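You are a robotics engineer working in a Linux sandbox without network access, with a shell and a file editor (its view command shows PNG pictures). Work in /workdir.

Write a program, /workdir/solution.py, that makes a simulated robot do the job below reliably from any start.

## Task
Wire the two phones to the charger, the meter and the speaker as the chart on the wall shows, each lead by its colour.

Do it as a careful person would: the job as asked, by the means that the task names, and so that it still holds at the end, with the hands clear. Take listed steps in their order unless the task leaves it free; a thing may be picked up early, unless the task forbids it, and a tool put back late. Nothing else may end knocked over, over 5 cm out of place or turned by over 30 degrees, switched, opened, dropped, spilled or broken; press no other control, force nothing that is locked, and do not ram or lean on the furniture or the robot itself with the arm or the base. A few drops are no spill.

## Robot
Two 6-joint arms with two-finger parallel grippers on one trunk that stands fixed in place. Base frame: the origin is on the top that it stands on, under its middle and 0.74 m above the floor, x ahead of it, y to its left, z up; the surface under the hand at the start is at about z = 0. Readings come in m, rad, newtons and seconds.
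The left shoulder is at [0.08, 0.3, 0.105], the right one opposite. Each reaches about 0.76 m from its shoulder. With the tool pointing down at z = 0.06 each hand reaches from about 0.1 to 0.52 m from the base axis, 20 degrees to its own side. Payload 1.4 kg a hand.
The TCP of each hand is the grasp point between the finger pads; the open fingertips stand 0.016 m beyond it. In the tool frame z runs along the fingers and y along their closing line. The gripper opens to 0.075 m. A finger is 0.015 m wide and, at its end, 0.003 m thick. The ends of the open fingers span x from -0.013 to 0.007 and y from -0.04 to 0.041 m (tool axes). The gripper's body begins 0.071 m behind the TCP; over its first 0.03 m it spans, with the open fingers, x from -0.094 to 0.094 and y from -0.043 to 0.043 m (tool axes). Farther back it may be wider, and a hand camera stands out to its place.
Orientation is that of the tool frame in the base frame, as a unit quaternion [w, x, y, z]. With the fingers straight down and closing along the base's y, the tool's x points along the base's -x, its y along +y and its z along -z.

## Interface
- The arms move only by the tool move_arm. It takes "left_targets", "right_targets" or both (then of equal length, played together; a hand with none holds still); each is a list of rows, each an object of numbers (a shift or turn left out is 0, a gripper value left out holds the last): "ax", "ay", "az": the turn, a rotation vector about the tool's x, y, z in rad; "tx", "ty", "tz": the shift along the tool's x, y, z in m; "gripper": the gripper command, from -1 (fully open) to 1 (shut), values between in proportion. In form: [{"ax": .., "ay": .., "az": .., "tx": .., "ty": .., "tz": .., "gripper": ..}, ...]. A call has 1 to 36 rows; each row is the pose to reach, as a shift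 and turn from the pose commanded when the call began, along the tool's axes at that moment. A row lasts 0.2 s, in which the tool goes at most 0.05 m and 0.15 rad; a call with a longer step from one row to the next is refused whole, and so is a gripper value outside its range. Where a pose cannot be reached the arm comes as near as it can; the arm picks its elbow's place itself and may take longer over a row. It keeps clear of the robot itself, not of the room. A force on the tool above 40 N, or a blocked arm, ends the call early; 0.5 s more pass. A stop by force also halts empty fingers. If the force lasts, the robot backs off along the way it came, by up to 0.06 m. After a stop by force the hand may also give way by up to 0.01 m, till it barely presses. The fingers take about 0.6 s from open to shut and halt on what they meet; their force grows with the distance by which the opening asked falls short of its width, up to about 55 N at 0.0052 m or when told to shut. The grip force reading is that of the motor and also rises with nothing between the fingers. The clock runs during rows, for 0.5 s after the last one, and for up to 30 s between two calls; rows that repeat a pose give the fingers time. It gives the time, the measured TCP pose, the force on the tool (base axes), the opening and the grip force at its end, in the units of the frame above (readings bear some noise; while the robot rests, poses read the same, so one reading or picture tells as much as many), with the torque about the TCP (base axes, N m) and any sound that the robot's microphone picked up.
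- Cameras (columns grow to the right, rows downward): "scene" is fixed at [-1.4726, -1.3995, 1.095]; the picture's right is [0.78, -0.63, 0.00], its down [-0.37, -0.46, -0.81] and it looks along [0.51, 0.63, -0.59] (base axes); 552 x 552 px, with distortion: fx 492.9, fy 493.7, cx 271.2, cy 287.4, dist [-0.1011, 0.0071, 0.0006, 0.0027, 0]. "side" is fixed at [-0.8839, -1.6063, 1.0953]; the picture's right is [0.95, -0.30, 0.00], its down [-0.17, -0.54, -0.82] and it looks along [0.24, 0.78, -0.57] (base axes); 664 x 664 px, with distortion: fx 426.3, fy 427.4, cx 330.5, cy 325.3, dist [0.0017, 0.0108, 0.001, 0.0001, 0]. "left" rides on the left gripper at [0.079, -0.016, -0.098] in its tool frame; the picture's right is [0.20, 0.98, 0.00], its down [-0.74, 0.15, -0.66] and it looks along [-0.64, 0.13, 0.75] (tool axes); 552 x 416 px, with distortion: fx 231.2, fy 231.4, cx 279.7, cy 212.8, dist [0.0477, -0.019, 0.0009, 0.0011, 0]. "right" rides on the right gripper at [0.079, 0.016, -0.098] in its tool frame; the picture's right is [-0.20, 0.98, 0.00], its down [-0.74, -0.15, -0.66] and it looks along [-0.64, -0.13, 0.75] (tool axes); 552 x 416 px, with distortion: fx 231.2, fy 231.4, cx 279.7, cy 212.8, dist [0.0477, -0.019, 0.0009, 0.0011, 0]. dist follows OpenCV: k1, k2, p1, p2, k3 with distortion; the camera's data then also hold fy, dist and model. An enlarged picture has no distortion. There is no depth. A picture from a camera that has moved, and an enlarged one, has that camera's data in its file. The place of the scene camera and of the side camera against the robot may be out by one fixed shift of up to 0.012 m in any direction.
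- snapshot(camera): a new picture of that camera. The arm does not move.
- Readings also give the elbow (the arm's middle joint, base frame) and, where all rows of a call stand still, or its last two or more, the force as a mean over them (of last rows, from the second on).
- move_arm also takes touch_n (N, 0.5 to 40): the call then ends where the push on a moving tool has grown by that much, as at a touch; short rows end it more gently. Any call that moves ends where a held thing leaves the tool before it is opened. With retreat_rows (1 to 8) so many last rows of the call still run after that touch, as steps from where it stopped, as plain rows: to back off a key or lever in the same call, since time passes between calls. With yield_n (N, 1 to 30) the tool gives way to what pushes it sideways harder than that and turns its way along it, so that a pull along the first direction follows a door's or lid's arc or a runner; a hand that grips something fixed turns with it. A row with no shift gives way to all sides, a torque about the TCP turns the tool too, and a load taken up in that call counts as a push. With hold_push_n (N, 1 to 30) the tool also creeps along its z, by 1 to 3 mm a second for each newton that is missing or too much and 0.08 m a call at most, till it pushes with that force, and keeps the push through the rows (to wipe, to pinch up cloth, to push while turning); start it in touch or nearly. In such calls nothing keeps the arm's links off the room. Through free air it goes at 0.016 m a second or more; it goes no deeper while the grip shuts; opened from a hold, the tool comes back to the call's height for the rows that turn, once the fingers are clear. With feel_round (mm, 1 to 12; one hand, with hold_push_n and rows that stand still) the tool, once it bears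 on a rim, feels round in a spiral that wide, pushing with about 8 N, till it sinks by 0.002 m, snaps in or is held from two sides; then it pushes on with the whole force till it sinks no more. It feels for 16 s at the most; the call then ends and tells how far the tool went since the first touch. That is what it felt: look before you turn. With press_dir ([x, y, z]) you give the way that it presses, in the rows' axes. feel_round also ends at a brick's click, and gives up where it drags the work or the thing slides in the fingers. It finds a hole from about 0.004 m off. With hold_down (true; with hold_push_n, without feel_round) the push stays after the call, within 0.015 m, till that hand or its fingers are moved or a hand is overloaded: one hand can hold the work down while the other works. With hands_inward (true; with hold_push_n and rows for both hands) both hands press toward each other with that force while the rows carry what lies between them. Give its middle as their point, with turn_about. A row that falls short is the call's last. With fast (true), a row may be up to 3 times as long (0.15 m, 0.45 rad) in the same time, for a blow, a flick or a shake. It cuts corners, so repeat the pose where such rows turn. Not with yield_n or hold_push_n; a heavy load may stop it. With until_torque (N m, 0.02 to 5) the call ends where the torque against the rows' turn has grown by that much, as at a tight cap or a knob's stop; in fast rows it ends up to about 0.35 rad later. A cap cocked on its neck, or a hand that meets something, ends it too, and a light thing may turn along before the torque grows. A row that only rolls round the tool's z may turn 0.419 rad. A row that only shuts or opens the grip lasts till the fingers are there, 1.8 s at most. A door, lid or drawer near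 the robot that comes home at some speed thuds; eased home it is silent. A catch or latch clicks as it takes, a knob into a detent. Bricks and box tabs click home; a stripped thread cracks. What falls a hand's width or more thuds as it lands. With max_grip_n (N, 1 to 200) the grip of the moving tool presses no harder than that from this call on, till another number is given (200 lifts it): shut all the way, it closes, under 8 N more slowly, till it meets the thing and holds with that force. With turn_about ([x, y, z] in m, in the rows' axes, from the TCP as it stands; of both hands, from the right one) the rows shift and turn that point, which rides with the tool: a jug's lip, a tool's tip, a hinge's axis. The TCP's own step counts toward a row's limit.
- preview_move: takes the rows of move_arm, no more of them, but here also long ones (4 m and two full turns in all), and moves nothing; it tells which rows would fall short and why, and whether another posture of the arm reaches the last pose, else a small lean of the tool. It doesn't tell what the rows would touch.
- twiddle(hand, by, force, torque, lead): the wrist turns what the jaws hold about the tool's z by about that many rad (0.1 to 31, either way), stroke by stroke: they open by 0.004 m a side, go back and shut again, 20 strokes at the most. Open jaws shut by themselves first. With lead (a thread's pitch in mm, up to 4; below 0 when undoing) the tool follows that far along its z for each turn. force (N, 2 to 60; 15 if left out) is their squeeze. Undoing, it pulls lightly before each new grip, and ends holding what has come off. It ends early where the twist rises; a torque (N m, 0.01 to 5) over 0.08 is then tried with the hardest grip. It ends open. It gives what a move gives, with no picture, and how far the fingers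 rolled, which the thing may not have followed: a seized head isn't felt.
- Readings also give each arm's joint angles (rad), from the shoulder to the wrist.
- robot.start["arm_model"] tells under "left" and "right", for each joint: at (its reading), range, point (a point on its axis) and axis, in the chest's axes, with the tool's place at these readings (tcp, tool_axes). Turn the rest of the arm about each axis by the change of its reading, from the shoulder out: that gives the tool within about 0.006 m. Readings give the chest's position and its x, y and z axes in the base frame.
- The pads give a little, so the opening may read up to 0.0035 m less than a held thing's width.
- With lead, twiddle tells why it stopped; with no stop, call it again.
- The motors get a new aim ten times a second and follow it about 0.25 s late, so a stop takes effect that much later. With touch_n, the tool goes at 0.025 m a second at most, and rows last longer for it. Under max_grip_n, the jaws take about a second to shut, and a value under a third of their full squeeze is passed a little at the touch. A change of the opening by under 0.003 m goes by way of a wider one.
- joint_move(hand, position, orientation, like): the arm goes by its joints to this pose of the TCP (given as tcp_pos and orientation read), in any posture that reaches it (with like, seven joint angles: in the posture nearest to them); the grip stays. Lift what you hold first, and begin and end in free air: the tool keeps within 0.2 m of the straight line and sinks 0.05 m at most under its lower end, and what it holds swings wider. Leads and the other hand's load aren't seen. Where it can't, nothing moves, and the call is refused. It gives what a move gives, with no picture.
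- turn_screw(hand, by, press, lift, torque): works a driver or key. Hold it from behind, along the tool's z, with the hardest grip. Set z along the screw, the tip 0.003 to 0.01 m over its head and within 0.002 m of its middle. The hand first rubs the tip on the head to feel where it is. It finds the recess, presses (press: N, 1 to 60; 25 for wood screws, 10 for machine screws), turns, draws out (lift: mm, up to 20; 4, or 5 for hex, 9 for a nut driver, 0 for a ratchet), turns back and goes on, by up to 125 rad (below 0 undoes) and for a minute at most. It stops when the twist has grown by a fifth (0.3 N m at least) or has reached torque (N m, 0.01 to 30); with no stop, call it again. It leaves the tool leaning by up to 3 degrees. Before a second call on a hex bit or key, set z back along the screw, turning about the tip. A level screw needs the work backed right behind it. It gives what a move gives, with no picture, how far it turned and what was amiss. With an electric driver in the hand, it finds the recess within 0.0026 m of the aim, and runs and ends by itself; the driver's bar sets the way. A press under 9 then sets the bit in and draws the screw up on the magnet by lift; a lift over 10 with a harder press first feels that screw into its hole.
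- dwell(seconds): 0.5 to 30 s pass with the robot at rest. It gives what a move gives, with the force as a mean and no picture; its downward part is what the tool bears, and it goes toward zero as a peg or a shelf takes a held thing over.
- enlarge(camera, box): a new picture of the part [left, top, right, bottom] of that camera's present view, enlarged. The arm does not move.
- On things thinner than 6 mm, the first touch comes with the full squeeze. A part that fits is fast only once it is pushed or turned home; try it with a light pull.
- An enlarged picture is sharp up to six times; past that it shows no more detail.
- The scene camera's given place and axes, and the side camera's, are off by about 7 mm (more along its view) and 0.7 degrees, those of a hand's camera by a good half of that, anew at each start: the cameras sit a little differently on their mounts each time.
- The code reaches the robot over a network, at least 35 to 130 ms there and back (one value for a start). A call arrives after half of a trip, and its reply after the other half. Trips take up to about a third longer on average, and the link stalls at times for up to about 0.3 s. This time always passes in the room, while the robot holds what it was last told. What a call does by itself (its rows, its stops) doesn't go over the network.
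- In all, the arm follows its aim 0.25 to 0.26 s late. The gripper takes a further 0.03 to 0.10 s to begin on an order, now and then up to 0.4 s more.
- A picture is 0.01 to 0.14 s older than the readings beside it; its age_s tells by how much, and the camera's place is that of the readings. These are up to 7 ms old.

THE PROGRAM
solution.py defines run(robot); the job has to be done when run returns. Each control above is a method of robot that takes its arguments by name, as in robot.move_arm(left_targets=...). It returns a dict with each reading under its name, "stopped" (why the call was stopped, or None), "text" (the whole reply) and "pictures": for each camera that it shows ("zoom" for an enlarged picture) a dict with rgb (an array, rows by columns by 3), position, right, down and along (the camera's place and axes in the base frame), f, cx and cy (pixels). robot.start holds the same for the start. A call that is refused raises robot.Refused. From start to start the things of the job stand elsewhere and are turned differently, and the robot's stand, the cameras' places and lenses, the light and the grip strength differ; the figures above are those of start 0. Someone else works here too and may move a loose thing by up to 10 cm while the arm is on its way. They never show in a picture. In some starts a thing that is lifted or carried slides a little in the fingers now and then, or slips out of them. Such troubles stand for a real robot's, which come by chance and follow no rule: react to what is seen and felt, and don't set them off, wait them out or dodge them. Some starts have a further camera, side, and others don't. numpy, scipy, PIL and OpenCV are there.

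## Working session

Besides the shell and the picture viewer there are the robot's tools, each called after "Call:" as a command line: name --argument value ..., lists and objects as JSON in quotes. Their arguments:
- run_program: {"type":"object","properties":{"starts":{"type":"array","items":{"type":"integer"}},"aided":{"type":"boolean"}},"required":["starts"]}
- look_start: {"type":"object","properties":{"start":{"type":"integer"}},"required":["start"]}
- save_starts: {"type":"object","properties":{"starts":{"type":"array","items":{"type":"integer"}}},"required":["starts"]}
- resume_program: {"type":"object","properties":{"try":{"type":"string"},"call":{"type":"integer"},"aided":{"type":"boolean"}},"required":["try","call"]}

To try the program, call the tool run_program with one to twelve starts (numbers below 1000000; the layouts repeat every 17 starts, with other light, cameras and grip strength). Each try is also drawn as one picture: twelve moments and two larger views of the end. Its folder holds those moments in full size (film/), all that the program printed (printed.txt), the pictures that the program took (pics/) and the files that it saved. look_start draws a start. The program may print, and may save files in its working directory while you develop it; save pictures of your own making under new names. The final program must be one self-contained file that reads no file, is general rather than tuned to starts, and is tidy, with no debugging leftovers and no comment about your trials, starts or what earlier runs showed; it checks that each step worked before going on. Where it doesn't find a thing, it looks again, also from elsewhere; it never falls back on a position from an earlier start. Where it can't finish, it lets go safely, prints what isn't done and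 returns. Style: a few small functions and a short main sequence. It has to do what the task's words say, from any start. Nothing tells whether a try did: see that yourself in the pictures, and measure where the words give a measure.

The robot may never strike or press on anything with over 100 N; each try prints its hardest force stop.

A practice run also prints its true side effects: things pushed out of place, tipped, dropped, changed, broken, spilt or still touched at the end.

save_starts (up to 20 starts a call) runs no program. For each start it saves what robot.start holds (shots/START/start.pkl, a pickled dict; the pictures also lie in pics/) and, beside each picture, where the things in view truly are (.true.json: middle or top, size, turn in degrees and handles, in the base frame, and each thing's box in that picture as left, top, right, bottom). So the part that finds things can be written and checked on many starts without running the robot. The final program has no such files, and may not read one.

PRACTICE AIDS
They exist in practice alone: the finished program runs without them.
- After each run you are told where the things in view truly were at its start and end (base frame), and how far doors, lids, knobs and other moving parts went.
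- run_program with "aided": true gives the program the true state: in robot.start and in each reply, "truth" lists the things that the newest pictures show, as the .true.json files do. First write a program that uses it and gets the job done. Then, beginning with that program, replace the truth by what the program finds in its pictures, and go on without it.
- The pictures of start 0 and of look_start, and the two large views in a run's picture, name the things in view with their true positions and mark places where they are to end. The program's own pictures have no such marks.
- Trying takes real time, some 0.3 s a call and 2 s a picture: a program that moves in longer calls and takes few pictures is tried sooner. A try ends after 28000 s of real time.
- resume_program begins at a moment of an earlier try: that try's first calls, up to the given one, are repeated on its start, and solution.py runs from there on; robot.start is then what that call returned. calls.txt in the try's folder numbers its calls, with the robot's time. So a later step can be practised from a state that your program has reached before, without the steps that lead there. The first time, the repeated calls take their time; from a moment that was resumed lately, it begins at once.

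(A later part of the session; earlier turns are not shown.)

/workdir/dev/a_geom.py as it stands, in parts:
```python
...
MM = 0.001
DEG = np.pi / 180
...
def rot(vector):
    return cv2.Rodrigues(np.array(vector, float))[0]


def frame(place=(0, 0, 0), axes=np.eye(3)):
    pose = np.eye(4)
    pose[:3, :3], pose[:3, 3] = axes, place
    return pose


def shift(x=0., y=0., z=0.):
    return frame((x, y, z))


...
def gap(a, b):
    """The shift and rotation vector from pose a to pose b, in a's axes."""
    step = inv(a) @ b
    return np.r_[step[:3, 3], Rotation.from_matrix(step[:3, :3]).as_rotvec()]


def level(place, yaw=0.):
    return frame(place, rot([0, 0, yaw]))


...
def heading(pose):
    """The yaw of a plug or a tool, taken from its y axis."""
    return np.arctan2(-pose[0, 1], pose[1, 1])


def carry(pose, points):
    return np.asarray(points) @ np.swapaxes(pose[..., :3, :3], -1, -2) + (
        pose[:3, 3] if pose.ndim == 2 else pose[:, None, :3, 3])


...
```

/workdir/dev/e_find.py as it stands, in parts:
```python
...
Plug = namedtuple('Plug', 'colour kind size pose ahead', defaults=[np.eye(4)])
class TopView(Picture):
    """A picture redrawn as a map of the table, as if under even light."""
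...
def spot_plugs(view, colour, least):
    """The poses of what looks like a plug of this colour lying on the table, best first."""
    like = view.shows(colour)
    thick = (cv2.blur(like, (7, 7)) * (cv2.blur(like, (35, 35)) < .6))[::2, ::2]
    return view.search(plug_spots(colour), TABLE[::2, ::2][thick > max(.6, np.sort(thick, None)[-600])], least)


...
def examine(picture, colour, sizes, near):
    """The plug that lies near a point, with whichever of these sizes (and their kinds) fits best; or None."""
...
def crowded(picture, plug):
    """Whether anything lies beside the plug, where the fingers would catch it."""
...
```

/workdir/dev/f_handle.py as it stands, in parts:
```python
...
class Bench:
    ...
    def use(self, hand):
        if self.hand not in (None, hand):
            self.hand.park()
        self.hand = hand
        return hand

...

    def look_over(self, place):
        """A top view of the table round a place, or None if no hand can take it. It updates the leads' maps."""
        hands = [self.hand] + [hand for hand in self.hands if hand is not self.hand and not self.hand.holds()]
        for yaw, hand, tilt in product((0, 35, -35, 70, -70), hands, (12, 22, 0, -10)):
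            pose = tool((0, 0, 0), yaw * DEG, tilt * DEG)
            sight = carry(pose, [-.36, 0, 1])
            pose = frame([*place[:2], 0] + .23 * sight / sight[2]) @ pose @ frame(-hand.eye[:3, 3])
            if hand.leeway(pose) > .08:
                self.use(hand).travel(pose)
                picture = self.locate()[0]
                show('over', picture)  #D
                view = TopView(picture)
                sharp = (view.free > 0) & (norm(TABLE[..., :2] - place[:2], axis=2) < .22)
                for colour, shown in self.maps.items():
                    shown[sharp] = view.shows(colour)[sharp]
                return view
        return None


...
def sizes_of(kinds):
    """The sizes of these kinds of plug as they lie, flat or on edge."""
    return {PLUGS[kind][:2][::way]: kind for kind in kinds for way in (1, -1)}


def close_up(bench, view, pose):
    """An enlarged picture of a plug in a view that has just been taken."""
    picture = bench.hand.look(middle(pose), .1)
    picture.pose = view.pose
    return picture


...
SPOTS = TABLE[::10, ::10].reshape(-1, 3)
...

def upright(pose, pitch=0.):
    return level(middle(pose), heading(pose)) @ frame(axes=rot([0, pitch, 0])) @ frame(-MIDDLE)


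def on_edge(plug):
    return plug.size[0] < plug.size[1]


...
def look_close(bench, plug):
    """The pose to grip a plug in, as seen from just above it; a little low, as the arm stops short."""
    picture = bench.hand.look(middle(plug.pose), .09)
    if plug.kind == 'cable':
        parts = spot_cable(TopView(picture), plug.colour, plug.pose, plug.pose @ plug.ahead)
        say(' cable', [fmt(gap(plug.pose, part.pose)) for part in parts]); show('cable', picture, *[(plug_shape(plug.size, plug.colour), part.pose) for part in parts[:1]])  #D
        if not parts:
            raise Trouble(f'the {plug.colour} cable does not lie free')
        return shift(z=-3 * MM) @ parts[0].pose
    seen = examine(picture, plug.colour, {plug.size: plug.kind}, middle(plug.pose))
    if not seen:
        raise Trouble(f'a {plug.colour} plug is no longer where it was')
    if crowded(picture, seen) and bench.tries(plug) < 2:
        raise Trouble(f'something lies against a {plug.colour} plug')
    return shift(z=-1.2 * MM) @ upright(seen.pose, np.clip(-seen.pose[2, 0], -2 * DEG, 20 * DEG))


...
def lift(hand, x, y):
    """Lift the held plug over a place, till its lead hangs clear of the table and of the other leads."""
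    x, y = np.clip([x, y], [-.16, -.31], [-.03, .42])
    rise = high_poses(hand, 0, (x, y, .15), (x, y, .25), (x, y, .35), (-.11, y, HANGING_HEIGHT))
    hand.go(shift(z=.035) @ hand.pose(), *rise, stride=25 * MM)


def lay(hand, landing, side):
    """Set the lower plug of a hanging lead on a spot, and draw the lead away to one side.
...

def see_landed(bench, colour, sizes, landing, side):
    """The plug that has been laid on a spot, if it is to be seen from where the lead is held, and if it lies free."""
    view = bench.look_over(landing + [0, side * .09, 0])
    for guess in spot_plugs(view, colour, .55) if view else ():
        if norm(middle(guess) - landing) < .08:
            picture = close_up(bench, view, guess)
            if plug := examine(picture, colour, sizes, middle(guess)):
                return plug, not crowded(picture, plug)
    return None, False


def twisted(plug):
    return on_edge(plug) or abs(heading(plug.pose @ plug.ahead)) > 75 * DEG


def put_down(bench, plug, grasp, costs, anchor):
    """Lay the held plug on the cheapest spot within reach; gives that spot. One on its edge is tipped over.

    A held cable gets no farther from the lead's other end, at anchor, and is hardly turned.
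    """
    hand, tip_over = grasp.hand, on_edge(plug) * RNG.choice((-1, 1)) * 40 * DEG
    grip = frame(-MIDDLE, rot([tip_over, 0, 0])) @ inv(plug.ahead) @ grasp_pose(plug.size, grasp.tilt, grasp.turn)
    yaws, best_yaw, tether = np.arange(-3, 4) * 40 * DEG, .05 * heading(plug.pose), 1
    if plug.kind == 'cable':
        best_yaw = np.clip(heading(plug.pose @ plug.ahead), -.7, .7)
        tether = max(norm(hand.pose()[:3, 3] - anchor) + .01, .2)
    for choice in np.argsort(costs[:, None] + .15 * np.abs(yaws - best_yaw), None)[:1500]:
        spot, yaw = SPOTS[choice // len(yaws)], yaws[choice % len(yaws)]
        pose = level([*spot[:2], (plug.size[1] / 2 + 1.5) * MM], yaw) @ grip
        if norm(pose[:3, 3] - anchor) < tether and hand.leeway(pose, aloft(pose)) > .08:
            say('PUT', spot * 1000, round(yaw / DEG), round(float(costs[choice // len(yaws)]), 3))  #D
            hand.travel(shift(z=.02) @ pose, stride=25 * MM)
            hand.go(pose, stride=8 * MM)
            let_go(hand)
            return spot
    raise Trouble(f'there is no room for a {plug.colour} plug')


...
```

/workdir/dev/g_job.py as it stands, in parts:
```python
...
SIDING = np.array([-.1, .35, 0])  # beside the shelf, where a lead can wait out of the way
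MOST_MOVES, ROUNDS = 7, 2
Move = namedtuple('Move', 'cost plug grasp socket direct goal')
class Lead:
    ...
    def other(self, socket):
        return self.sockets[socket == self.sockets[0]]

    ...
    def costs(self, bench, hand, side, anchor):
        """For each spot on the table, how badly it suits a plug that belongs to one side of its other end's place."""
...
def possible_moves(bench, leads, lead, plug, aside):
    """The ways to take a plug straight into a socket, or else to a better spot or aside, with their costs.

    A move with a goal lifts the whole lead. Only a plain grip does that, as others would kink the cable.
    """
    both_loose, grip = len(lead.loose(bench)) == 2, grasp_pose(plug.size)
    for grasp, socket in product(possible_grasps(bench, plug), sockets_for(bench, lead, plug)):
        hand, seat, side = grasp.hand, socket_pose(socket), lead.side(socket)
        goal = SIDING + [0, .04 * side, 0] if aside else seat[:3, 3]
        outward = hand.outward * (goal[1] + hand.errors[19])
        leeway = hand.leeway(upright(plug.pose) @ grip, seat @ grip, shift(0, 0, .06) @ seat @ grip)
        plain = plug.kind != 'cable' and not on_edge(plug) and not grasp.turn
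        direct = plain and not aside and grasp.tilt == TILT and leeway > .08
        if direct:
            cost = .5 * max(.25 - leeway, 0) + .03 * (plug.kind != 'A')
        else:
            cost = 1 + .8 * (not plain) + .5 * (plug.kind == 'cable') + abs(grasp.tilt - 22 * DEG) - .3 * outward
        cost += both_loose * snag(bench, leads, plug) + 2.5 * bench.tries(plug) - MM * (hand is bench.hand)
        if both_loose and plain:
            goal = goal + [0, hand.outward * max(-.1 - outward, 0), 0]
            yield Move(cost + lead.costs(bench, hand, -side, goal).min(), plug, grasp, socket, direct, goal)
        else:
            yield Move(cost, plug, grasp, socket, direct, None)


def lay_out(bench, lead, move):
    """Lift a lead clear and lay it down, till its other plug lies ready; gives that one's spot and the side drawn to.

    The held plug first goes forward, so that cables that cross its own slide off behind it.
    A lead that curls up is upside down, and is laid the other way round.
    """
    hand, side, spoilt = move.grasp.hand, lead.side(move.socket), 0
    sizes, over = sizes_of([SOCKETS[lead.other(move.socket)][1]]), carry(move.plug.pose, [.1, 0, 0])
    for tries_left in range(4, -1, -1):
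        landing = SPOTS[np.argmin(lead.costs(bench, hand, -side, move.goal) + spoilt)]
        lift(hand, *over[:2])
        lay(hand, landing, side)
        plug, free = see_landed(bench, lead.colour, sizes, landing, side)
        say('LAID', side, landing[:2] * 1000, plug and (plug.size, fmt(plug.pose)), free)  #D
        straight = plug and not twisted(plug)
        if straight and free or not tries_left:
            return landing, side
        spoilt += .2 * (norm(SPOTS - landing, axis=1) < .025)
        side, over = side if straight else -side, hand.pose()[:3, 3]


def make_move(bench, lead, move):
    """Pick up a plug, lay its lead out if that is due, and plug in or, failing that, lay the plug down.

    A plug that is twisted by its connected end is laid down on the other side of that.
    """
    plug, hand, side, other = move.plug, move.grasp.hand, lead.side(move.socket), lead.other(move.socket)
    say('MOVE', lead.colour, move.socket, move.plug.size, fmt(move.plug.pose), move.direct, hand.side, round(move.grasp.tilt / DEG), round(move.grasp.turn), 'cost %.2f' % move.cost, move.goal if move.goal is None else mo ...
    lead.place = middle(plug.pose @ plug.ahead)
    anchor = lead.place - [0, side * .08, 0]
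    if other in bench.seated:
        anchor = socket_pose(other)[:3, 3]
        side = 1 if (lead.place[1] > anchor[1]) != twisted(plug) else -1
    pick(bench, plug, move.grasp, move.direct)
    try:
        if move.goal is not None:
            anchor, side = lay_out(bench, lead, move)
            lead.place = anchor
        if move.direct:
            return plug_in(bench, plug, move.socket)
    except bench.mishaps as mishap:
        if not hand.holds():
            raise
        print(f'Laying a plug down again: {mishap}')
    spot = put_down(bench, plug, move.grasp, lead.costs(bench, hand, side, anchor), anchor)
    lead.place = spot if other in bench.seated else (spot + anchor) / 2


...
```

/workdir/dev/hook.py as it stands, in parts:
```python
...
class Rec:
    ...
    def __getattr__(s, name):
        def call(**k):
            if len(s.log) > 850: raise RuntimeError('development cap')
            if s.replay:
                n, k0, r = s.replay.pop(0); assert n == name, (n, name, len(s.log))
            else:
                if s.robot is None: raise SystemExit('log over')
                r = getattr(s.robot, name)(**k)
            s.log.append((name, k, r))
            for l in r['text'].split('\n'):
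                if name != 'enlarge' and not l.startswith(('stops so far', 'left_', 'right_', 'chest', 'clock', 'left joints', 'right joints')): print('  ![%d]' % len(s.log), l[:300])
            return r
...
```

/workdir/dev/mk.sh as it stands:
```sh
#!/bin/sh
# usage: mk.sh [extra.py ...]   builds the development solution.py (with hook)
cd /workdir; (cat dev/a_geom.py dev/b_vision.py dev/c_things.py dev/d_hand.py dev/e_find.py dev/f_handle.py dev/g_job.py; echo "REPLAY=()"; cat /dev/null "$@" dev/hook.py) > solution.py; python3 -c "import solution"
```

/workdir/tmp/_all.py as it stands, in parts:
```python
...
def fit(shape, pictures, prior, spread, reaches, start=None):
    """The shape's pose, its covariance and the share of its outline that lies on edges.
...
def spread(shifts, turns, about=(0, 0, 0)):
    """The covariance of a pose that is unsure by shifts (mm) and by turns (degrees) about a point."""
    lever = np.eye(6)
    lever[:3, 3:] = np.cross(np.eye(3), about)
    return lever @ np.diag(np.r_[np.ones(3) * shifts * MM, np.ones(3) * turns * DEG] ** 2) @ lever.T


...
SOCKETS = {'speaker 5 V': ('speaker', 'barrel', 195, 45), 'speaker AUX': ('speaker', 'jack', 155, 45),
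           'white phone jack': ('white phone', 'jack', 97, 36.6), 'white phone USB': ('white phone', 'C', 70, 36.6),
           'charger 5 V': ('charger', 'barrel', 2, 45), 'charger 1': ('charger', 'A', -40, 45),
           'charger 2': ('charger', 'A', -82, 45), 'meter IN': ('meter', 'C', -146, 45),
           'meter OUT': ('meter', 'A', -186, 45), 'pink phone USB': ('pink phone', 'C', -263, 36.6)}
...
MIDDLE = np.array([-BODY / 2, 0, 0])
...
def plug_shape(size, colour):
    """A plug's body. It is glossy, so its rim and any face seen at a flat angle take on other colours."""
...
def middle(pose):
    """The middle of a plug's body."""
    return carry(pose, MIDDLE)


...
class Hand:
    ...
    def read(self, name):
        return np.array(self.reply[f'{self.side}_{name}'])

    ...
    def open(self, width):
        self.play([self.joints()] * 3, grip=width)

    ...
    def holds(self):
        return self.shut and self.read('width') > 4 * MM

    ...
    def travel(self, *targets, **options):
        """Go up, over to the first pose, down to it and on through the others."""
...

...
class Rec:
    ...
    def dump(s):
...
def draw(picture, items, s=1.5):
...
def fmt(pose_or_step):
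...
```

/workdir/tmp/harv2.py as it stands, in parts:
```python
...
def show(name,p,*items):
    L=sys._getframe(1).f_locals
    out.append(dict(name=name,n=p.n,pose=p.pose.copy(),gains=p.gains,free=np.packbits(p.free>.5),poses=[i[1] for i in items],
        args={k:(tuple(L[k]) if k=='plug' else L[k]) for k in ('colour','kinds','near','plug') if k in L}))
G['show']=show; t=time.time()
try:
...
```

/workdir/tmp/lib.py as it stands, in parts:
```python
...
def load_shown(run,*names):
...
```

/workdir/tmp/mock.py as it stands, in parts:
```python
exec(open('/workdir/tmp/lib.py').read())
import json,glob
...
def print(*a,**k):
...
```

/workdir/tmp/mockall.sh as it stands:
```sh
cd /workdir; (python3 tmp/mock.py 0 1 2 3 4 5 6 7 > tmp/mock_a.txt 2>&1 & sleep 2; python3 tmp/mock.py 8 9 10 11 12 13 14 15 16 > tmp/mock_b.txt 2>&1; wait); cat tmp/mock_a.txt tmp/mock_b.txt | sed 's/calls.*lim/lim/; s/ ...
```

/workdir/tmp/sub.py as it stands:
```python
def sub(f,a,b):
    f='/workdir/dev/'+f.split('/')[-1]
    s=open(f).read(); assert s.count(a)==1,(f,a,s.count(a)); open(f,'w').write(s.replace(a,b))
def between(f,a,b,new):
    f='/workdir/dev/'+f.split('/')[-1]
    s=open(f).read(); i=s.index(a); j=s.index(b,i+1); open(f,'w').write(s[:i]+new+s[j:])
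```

```bash
cd /workdir; sed -i "s/('colour','kinds','near','plug')/('colour','kinds','sizes','near','plug')/" tmp/harv2.py; export OMP_NUM_THREADS=1 OPENBLAS_NUM_THREADS=1; (timeout 560 sh -c 'for r in 023_start42 022_start41; do python3 tmp/harv2.py runs/$r; done' & timeout 560 sh -c 'for r in 023_start63 022_start46 023_start34; do python3 tmp/harv2.py runs/$r; done'; wait)
```

```text
023_start63 201 751 174
023_start42 253 851 230
022_start46 136 587 141
022_start41 161 631 166
023_start34 166 697 179
```

```bash
cd /workdir; cat > tmp/ed3.py <<'E'
exec(open('/workdir/tmp/sub.py').read())
F,G,E='f_handle.py','g_job.py','e_find.py'
between(E,'def examine(','def crowded','''def examine(picture, colour, sizes, near):
    """The plug that lies near a point, with whichever of these sizes (and their kinds) fits best; or None.

    Its cable may hold it rolled to a side or nose down.
    """
    guesses = [pose for pose in spot_plugs(TopView(picture), colour, .4) if norm(middle(pose) - near) < 25 * MM]
    best, least = None, .65
    for guess, (roll, pitch), size in product(guesses[:1], ((0, 0), (0, 22), (30, 5), (-30, 5)), sizes):
        doubt = .12 * bool(pitch)
        if least + doubt < 1:
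            place = np.r_[middle(guess)[:2], (size[1] / 2 + pitch / 4 + abs(roll) / 20) * MM]
            prior = level(place, heading(guess)) @ frame(axes=rot([roll * DEG, pitch * DEG, 0])) @ frame(-MIDDLE)
            pose, _, share = fit(plug_shape(size, colour), [picture], prior, spread((4, 4, 2), (6, 6, 10), MIDDLE),
                                 (5, 3, 2, 1))
            say('  examine', colour, size, roll, pitch, fmt(pose), round(share, 2))  #D
            if share - doubt > least:
                best, least = Plug(colour, sizes[size], size, pose), share - doubt
    show('examine', picture, *([(plug_shape(best.size, colour), best.pose)] if best else []))  #D
    return best


''')
E
python3 tmp/ed3.py; cat > tmp/exam2.py <<'E'
exec(open('/workdir/tmp/lib.py').read())
import itertools
res=[]; L=[]
def say(*a): L.append(a)
def show(*a): pass
for run in sys.argv[2:]:
    for p in load_shown(run,'examine'):
        a=p.info['args']; L.clear(); t=time.time()
        b=examine(p,a['colour'],a['sizes'],a['near'])
        old=p.info['poses'][0] if p.info['poses'] else None
        best=max(L,key=lambda l:l[-1]-.12*bool(l[4]),default=None)
        if (b is None)!=(old is None) or b and (best[4] or norm(gap(old,b.pose)[:3])>2*MM):
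            print(run,p.n,a['colour'],'old',old is not None and fmt(old),'new',b and best[2:],'| level',[l[-1] for l in L if not l[4]],flush=True)
            if b:
                im=draw(p,[(plug_shape(b.size,b.colour),b.pose)]); cv2.putText(im,f'{run[-2:]} {p.n} {best[2:5]}',(5,30),0,1,(0,255,255),2); res.append(im)
pickle.dump(res,open(f'tmp/ex_{sys.argv[1]}.pkl','wb'))
E
export OMP_NUM_THREADS=1 OPENBLAS_NUM_THREADS=1; (timeout 570 python3 tmp/exam2.py a 023_start42 022_start46 > tmp/ea.txt 2>&1 & sleep 3; timeout 560 python3 tmp/exam2.py b 022_start41 023_start63 > tmp/eb.txt 2>&1; wait); cat tmp/ea.txt tmp/eb.txt | cut -c1-220
```

```text
023_start42 361 blue old False new ((13, 8), 0, 22, '[-104.4 36.7 3.7 | 0.2 21.9 -2.1]', np.float64(0.98)) | level [np.float64(0.63)]
023_start42 367 blue old [-101.1 36.9 2.8 | -3.1 15.2 -2.2] new ((13, 8), 0, 22, '[-104.7 37.0 5.2 | -0.1 22.1 -2.1]', np.float64(0.98)) | level [np.float64(0.85), np.float64(0.4), np.float64(0.38), np.float64(0.39)]
023_start42 437 blue old False new ((13, 8), 0, 22, '[-71.7 27.5 6.2 | -12.2 23.2 12.1]', np.float64(0.98)) | level [np.float64(0.61), np.float64(0.23)]
023_start42 440 blue old False new ((13, 8), 0, 22, '[-71.8 28.3 4.7 | -12.7 23.0 12.1]', np.float64(1.0)) | level [np.float64(0.59), np.float64(0.5)]
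023_start42 447 blue old False new ((13, 8), 0, 22, '[-71.9 27.3 5.3 | -11.3 23.1 12.3]', np.float64(1.0)) | level [np.float64(0.48), np.float64(0.49)]
023_start42 460 blue old False new ((13, 8), 0, 22, '[-131.0 55.1 4.1 | -20.0 25.2 49.9]', np.float64(1.0)) | level [np.float64(0.45), np.float64(0.48)]
023_start42 465 blue old False new ((13, 8), 0, 22, '[-130.5 54.9 3.5 | -20.0 25.4 49.8]', np.float64(0.99)) | level [np.float64(0.54), np.float64(0.43)]
023_start42 470 blue old False new ((8, 13), 30, 5, '[-132.6 63.3 7.6 | 24.9 24.6 69.6]', np.float64(0.79)) | level [np.float64(0.45), np.float64(0.56)]
023_start42 475 blue old False new ((13, 8), 0, 22, '[-131.3 53.2 5.2 | -18.2 25.7 50.2]', np.float64(0.98)) | level [np.float64(0.42), np.float64(0.27)]
023_start42 488 blue old False new ((13, 8), 0, 22, '[-85.6 46.7 4.1 | -14.8 27.4 30.6]', np.float64(1.0)) | level [np.float64(0.52), np.float64(0.4)]
023_start42 491 blue old False new ((13, 8), 0, 22, '[-86.2 46.5 4.7 | -15.6 27.7 30.4]', np.float64(1.0)) | level [np.float64(0.44), np.float64(0.44)]
023_start42 494 blue old False new ((13, 8), 0, 22, '[-86.2 45.5 4.8 | -13.8 27.7 30.7]', np.float64(1.0)) | level [np.float64(0.49), np.float64(0.3)]
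023_start42 497 blue old False new ((13, 8), 0, 22, '[-83.9 46.2 1.2 | -14.5 26.4 31.6]', np.float64(1.0)) | level [np.float64(0.49), np.float64(0.49)]
023_start42 512 blue old False new ((13, 8), 0, 22, '[-105.4 48.9 5.4 | -22.0 27.9 33.6]', np.float64(0.98)) | level [np.float64(0.48), np.float64(0.35)]
023_start42 515 blue old False new ((13, 8), 0, 22, '[-104.3 49.2 4.0 | -22.5 27.0 33.7]', np.float64(1.0)) | level [np.float64(0.49), np.float64(0.46)]
023_start42 519 blue old False new ((13, 8), 0, 22, '[-105.3 48.0 5.5 | -21.0 27.6 33.7]', np.float64(1.0)) | level [np.float64(0.31), np.float64(0.3)]
023_start42 796 blue old False new ((13, 8), 0, 22, '[-107.7 47.0 3.4 | -17.0 25.1 52.5]', np.float64(0.86)) | level [np.float64(0.36), np.float64(0.45)]
023_start42 806 blue old False new ((13, 8), 0, 22, '[-107.9 46.8 5.2 | -14.5 22.4 53.8]', np.float64(0.8)) | level [np.float64(0.34), np.float64(0.23)]
022_start46 124 orange old [-135.9 152.6 6.6 | 0.7 -2.8 32.1] new ((16, 9), 30, 5, '[-136.4 152.6 6.2 | 14.6 2.1 32.7]', np.float64(1.0)) | level [np.float64(0.68)]
022_start46 133 orange old [-149.0 26.3 9.8 | 10.0 -2.7 -56.1] new ((13, 8), 0, 0, '[-148.7 23.9 5.1 | -6.8 -0.5 -55.1]', np.float64(0.67)) | level [np.float64(0.32), np.float64(0.63), np.float64(0.67), np.float64(0.66)]
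022_start41 186 red old False new ((11, 11), 30, 5, '[-115.1 13.3 8.0 | 15.8 -0.8 -53.7]', np.float64(0.96)) | level [np.float64(0.53)]
022_start41 505 purple old False new ((16, 9), 30, 5, '[-105.8 -193.3 4.7 | 29.5 39.0 97.3]', np.float64(0.79)) | level [np.float64(0.62)]
022_start41 529 purple old False new ((16, 9), 0, 22, '[-123.3 -175.1 4.8 | -18.6 18.4 41.2]', np.float64(0.94)) | level [np.float64(0.61), np.float64(0.51), np.float64(0.39), np.float64(0.36)]
022_start41 533 purple old False new ((16, 9), 0, 22, '[-123.2 -175.0 5.1 | -18.9 19.0 41.1]', np.float64(1.0)) | level [np.float64(0.61), np.float64(0.39), np.float64(0.35), np.float64(0.37)]
022_start41 580 purple old [-152.0 -262.3 6.9 | -2.3 -0.3 -20.6] new ((8, 13), -30, 5, '[-152.4 -262.7 6.6 | -8.8 6.4 -21.8]', np.float64(1.0)) | level [np.float64(0.8)]
022_start41 599 purple old False new ((8, 13), -30, 5, '[-105.3 -318.2 6.4 | -9.8 11.0 -57.1]', np.float64(0.99)) | level [np.float64(0.59)]
022_start41 622 purple old [-96.0 -215.8 7.4 | -3.3 -4.3 33.1] new ((8, 13), -30, 5, '[-100.0 -218.3 7.8 | -43.3 -11.9 29.8]', np.float64(1.0)) | level [np.float64(0.39), np.float64(0.56), np.float64(0.46), np.float64(0.
022_start41 625 purple old [-100.6 -218.0 6.9 | -3.9 -3.9 35.6] new ((8, 13), -30, 5, '[-100.8 -219.5 6.3 | -40.2 -2.1 29.3]', np.float64(0.95)) | level [np.float64(0.82)]
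023_start63 77 purple old False new ((8, 13), 30, 5, '[-81.8 -87.0 7.2 | 11.8 5.1 34.8]', np.float64(0.98)) | level [np.float64(0.43), np.float64(0.35)]
023_start63 199 orange old [-146.5 23.0 7.9 | 7.3 -8.3 -57.1] new ((8, 13), 30, 5, '[-150.2 27.1 10.8 | 26.9 -14.0 -54.8]', np.float64(0.99)) | level [np.float64(0.45), np.float64(0.72), np.float64(0.48), np.float64(0.67
023_start63 217 orange old [-134.2 152.0 6.9 | -5.8 -4.2 31.8] new ((16, 9), 30, 5, '[-135.5 151.4 7.3 | 14.2 1.8 32.5]', np.float64(1.0)) | level [np.float64(0.67), np.float64(0.43), np.float64(0.41), np.float64(0.45)]
023_start63 234 orange old [-139.7 83.6 5.8 | -4.8 2.8 42.7] new ((16, 9), 30, 5, '[-140.9 82.7 6.9 | 11.9 9.3 42.4]', np.float64(1.0)) | level [np.float64(0.75)]
023_start63 240 orange old [-144.0 25.7 1.8 | 6.8 9.6 -9.0] new ((13, 8), 0, 22, '[-147.9 26.8 6.6 | -1.1 19.2 -9.2]', np.float64(0.84)) | level [np.float64(0.33), np.float64(0.48), np.float64(0.68), np.float64(0.43)]
023_start63 242 orange old [-139.6 83.7 5.9 | -6.1 2.4 42.6] new ((16, 9), 30, 5, '[-140.7 83.0 6.8 | 12.1 9.0 42.3]', np.float64(1.0)) | level [np.float64(0.69)]
023_start63 285 orange old [-112.6 -155.6 7.6 | 0.7 -3.2 -100.9] new ((8, 13), 30, 5, '[-112.6 -155.4 7.9 | 3.5 -8.9 -101.6]', np.float64(0.94)) | level [np.float64(0.78)]
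023_start63 468 blue old [-77.8 217.8 8.7 | 2.3 -3.4 26.0] new ((9, 16), 0, 0, '[-80.6 216.1 10.2 | -0.3 -2.2 26.7]', np.float64(0.76)) | level [np.float64(0.45), np.float64(0.76)]
023_start63 678 orange old False new ((13, 8), 0, 22, '[-101.7 -30.7 3.5 | 1.5 26.0 -7.2]', np.float64(1.0)) | level [np.float64(0.6), np.float64(0.3)]
023_start63 681 orange old False new ((13, 8), 0, 22, '[-102.1 -30.9 4.5 | 1.8 26.2 -6.9]', np.float64(1.0)) | level [np.float64(0.59), np.float64(0.38)]
023_start63 685 orange old False new ((13, 8), 0, 22, '[-101.7 -30.2 3.8 | 1.4 26.1 -7.3]', np.float64(1.0)) | level [np.float64(0.6), np.float64(0.38)]
023_start63 689 orange old False new ((13, 8), 0, 22, '[-104.8 -31.4 5.6 | 2.0 26.2 -7.3]', np.float64(0.99)) | level [np.float64(0.61), np.float64(0.42)]
```

```bash
cd /workdir; cat > tmp/ed4.py <<'E'
exec(open('/workdir/tmp/sub.py').read())
F,G,E='f_handle.py','g_job.py','e_find.py'
sub(F,'def look_over(self, place):','def look_over(self, place, height=.23):')
sub(F,'+ .23 * sight / sight[2])','+ height * sight / sight[2])')
sub(F,'axis=2) < .22)','axis=2) < height)')
sub(F,'self.use(hand).travel(pose)','self.use(hand).travel(pose, stride=(25 if hand.holds() else 35) * MM)')
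sub(F,'''def upright(pose, pitch=0.):
    return level(middle(pose), heading(pose)) @ frame(axes=rot([0, pitch, 0])) @ frame(-MIDDLE)
''','''def upright(pose, roll=0., pitch=0.):
    """A plug's pose, set level about its middle but for the given roll and pitch."""
    return level(middle(pose), heading(pose)) @ frame(axes=rot([0, pitch, 0]) @ rot([roll, 0, 0])) @ frame(-MIDDLE)
''')
sub(F,'''    return shift(z=-1.2 * MM) @ upright(seen.pose, np.clip(-seen.pose[2, 0], -2 * DEG, 20 * DEG))
''','''    roll, pitch = np.clip(np.arcsin(seen.pose[2, [1, 0]]) * [.7, -1] / DEG, (-14, -2), (14, 30)) * DEG
    return shift(z=-1.2 * MM) @ upright(seen.pose, roll, pitch)
''')
sub('a_geom.py','''    """The yaw of a plug or a tool, taken from its y axis."""''','''    """The yaw of a plug or a tool, taken from its y axis."""''')
between(F,'def see_landed','def put_down','''def curled(pose):
    return abs(heading(pose)) > 85 * DEG


def see_landed(bench, colour, kind, landing, side):
    """With the held plug brought low, tell if the other one lies ready to be gripped, and if it has curled away."""
    view = bench.look_over(landing + [0, side * .08, 0], .125)
    if not view:
        return True, False
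    for guess in spot_plugs(view, colour, .55):
        if norm(middle(guess) - landing) < .08:
            picture = close_up(bench, view, guess)
            plug = examine(picture, colour, sizes_of([kind]), middle(guess))
            say('LAID', side, landing[:2] * 1000, fmt(guess), plug and (plug.size, fmt(plug.pose)), plug and crowded(picture, plug))  #D
            return plug and not (on_edge(plug) or curled(guess) or crowded(picture, plug)), curled(guess)
    say('LAID', side, landing[:2] * 1000, 'unseen')  #D
    return False, True


''')
between(G,'def lay_out','def make_move','''def lay_out(bench, lead, move):
    """Lift a lead clear and lay it down again; gives the spot of its other plug, and the side that it was drawn to.

    The held plug first goes forward, so that cables that cross its own slide off behind it. If it is to be
    plugged in, the other must lie ready first. A lead that curls is upside down, and is laid the other way round.
    """
    hand, side, spoilt = move.grasp.hand, lead.side(move.socket), 0
    over, other_kind = carry(move.plug.pose, [.1, 0, 0]), SOCKETS[lead.other(move.socket)][1]
    for tries_left in range(3 * move.direct, -1, -1):
        landing = SPOTS[np.argmin(lead.costs(bench, hand, -side, move.goal) + spoilt)]
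        lift(hand, *over[:2])
        lay(hand, landing, side)
        ready, upside_down = see_landed(bench, lead.colour, other_kind, landing, side) if tries_left else (True, False)
        if ready:
            return landing, side
        spoilt += .2 * (norm(SPOTS - landing, axis=1) < .025)
        side, over = -side if upside_down else side, hand.pose()[:3, 3]


''')
sub(G,"anchor[1]) != twisted(plug) else -1","anchor[1]) != (on_edge(plug) or curled(plug.pose @ plug.ahead)) else -1")
sub(G,'''        else:
            cost = 1 + .8 * (not plain) + .5 * (plug.kind == 'cable') + abs(grasp.tilt - 22 * DEG) - .3 * outward
''','''        elif plug.kind == 'cable':
            cost = 2.3 + .2 * grasp.turn + grasp.tilt + 2 * (plug.pose[0, 3] > -.09) - .3 * outward
        else:
            cost = 1 + .8 * (not plain) + .1 * grasp.turn + abs(grasp.tilt - 22 * DEG) - .3 * outward
''')
sub(G,'MOST_MOVES, ROUNDS = 7, 2','MOST_MOVES, ROUNDS = 7, 3')
E
python3 tmp/ed4.py; sed -i 's/len(s.log) > 850/len(s.log) > 950/' dev/hook.py; sh dev/mk.sh; sh tmp/mockall.sh
```

```text
0 t 594 lim 0.06 | ora>lA0.88 <-120,310> (-120,390,0) | blalj0.03 <-120,180> blal | redrb0.08 <-120,60> redl | pur>lA0.95 <-130,250> (-80,340,0) | blurA0.02 <-120,50> blur | oralA0.00 <-120,-160> orar | pur>lC1.24 <-120,30> (-120,-110,0) purrA0.90 <-120,-270> purr
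1 t 562 lim 0.07 | ora>lA0.85 <-120,310> (-120,390,0) | bla>lj1.22 <-120,80> (-120,160,0) blalj0.03 <-120,180> blal | redlb0.08 <-120,60> redl | blu>rA1.04 <-120,50> (-120,-50,0) blulA0.02 <-120,50> blul | purrA0.00 <-120,-270> purr | oralA0.03 <-120,-140> oral
2 t 494 lim 0.08 | ora>lA0.84 <-120,310> (-120,390,0) | blalj0.03 <-120,180> blal | redlb0.08 <-120,60> redl | blulA0.02 <-120,50> blul | purrA0.00 <-120,-270> purr | oralA0.03 <-120,-140> oral
3 t 490 lim 0.08 | ora>lA0.87 <-120,310> (-120,390,0) | blalj0.03 <-120,180> blal | redrb0.08 <-120,60> redl | blurA0.02 <-120,50> blul | purrA0.00 <-120,-270> purr | oralA0.03 <-120,-140> orar
4 t 487 lim 0.08 | ora>lA0.87 <-120,310> (-120,390,0) | blalj0.03 <-120,180> blal | redrb0.08 <-120,60> redl | blurA0.02 <-120,50> blul | purrA0.00 <-120,-270> purr | oralA0.03 <-120,-140> orar
5 t 500 lim 0.08 | blalj0.03 <-120,180> blal | ora>lA0.88 <-120,310> (-120,390,0) | redrb0.08 <-120,60> redl | blurC0.07 <-120,-50> blur | purrA0.00 <-120,-270> purr | oralA0.03 <-120,-140> orar
6 t 531 lim 0.06 | ora>lA0.87 <-110,320> (-120,400,0) | blalj0.05 <-100,70> blal | redrb0.07 <-120,50> redl | blu>rA1.04 <-120,50> (-120,-50,0) blulA0.02 <-120,50> blul | purrA0.00 <-120,-270> purr | oralA0.03 <-120,-140> oral
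7 t 528 lim 0.06 | ora>lA0.84 <-120,310> (-120,390,0) | bla>lj0.93 <-120,180> (-120,100,0) blalj0.03 <-120,180> blal | redlb0.10 <-120,50> redl | blulA0.02 <-120,50> blul | purrA0.00 <-120,-270> purr | oralA0.03 <-120,-140> oral
8 t 517 lim 0.08 | purrC0.03 <-120,-180> purr | ora>lA0.87 <-120,310> (-120,390,0) | blalj0.03 <-120,180> blal | redrb0.08 <-120,60> redl | blu>rA1.02 <-120,50> (-120,-50,0) blurA0.02 <-120,50> blul | oralA0.03 <-120,-140> orar
9 t 493 lim 0.08 | ora>lA0.85 <-120,310> (-120,390,0) | blalj0.03 <-120,180> blal | redlb0.08 <-120,60> redl | blurA0.02 <-120,50> blul | purrA0.00 <-120,-270> purr | oralA0.03 <-120,-140> oral
10 t 502 lim 0.09 | ora>lA0.84 <-120,310> (-120,390,0) | blalj0.06 <-90,70> blal | redlb0.09 <-100,60> redl | blulA0.03 <-100,50> blul | purrA0.00 <-120,-270> purr | oralA0.03 <-120,-140> oral
11 t 474 lim 0.08 | ora>lA0.82 <-120,310> (-120,390,0) | blalj0.07 <-80,70> blal | redlb0.10 <-90,60> redl | blulC0.08 <-100,-50> blul | purlA0.00 <-120,-270> purl | oralA0.03 <-120,-140> oral
12 t 457 lim 0.02 | purrA0.00 <-120,-270> purr | oralC0.13 <-120,-70> oral | blalj0.06 <-90,170> blal | redrb0.07 <-120,50> redl | blurA0.02 <-120,50> blul
13 t 489 lim 0.08 | blalj0.03 <-120,180> blal | ora>lA0.87 <-120,310> (-120,390,0) | redrb0.08 <-120,60> redl | blurA0.02 <-120,50> blul | purrA0.00 <-120,-270> purr | oralA0.03 <-120,-140> orar
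14 t 491 lim 0.08 | ora>lA0.94 <-120,310> (-120,390,0) | blalj0.03 <-120,180> blal | redrb0.08 <-120,60> redl | blurA0.02 <-120,50> blul | purrA0.00 <-120,-270> purr | oralA0.03 <-120,-140> orar
15 t 500 lim 0.08 | ora>lA0.88 <-120,310> (-120,390,0) | blalj0.03 <-120,180> blal | redrb0.08 <-120,60> redl | blurA0.02 <-120,50> blur | purrA0.00 <-120,-270> purr | oralA0.03 <-120,-140> orar
16 t 522 lim 0.07 | blalj0.03 <-120,180> blal | purrA0.03 <-130,-250> purr | ora>lC0.89 <-120,390> (-120,310,0) | redrb0.08 <-120,60> redl | blu>rC1.06 <-120,-50> (-120,50,0) blurA0.38 <-120,50> blul | oralA0.03 <-120,-140> orar
```

```bash
cd /workdir; cat > tmp/ed5.py <<'E'
exec(open('/workdir/tmp/sub.py').read())
F,G,E='f_handle.py','g_job.py','e_find.py'
between(F,'def upright(','def on_edge','''def upright(pose, most_roll=0, most_pitch=0):
    """A plug's pose, levelled about its middle till it leans by no more than so many degrees."""
    yaw, pitch, roll = Rotation.from_matrix(pose[:3, :3]).as_euler('ZYX', degrees=True)
    angles = yaw, np.clip(pitch, -most_pitch / 15, most_pitch), np.clip(.7 * roll, -most_roll, most_roll)
    return frame(middle(pose), Rotation.from_euler('ZYX', angles, degrees=True).as_matrix()) @ frame(-MIDDLE)


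''')
sub(F,'''    roll, pitch = np.clip(np.arcsin(seen.pose[2, [1, 0]]) * [.7, -1] / DEG, (-14, -2), (14, 30)) * DEG
    return shift(z=-1.2 * MM) @ upright(seen.pose, roll, pitch)
''','''    return shift(z=-1.2 * MM) @ upright(seen.pose, 14, 30)
''')
E
python3 tmp/ed5.py; sh dev/mk.sh; python3 tmp/mock.py 3 4 | cut -c1-200
```

```text
3 t 490 calls 209 pics 131 lim 0.08 cpu 37 | ora>lA0.87 <-120,310> (-120,390,0) | blalj0.03 <-120,180> blal | redrb0.08 <-120,60> redl | blurA0.02 <-120,50> blul | purrA0.00 <-120,-270> purr | oralA0.
4 t 487 calls 209 pics 131 lim 0.08 cpu 34 | ora>lA0.87 <-120,310> (-120,390,0) | blalj0.03 <-120,180> blal | redrb0.08 <-120,60> redl | blurA0.02 <-120,50> blul | purrA0.00 <-120,-270> purr | oralA0.
```

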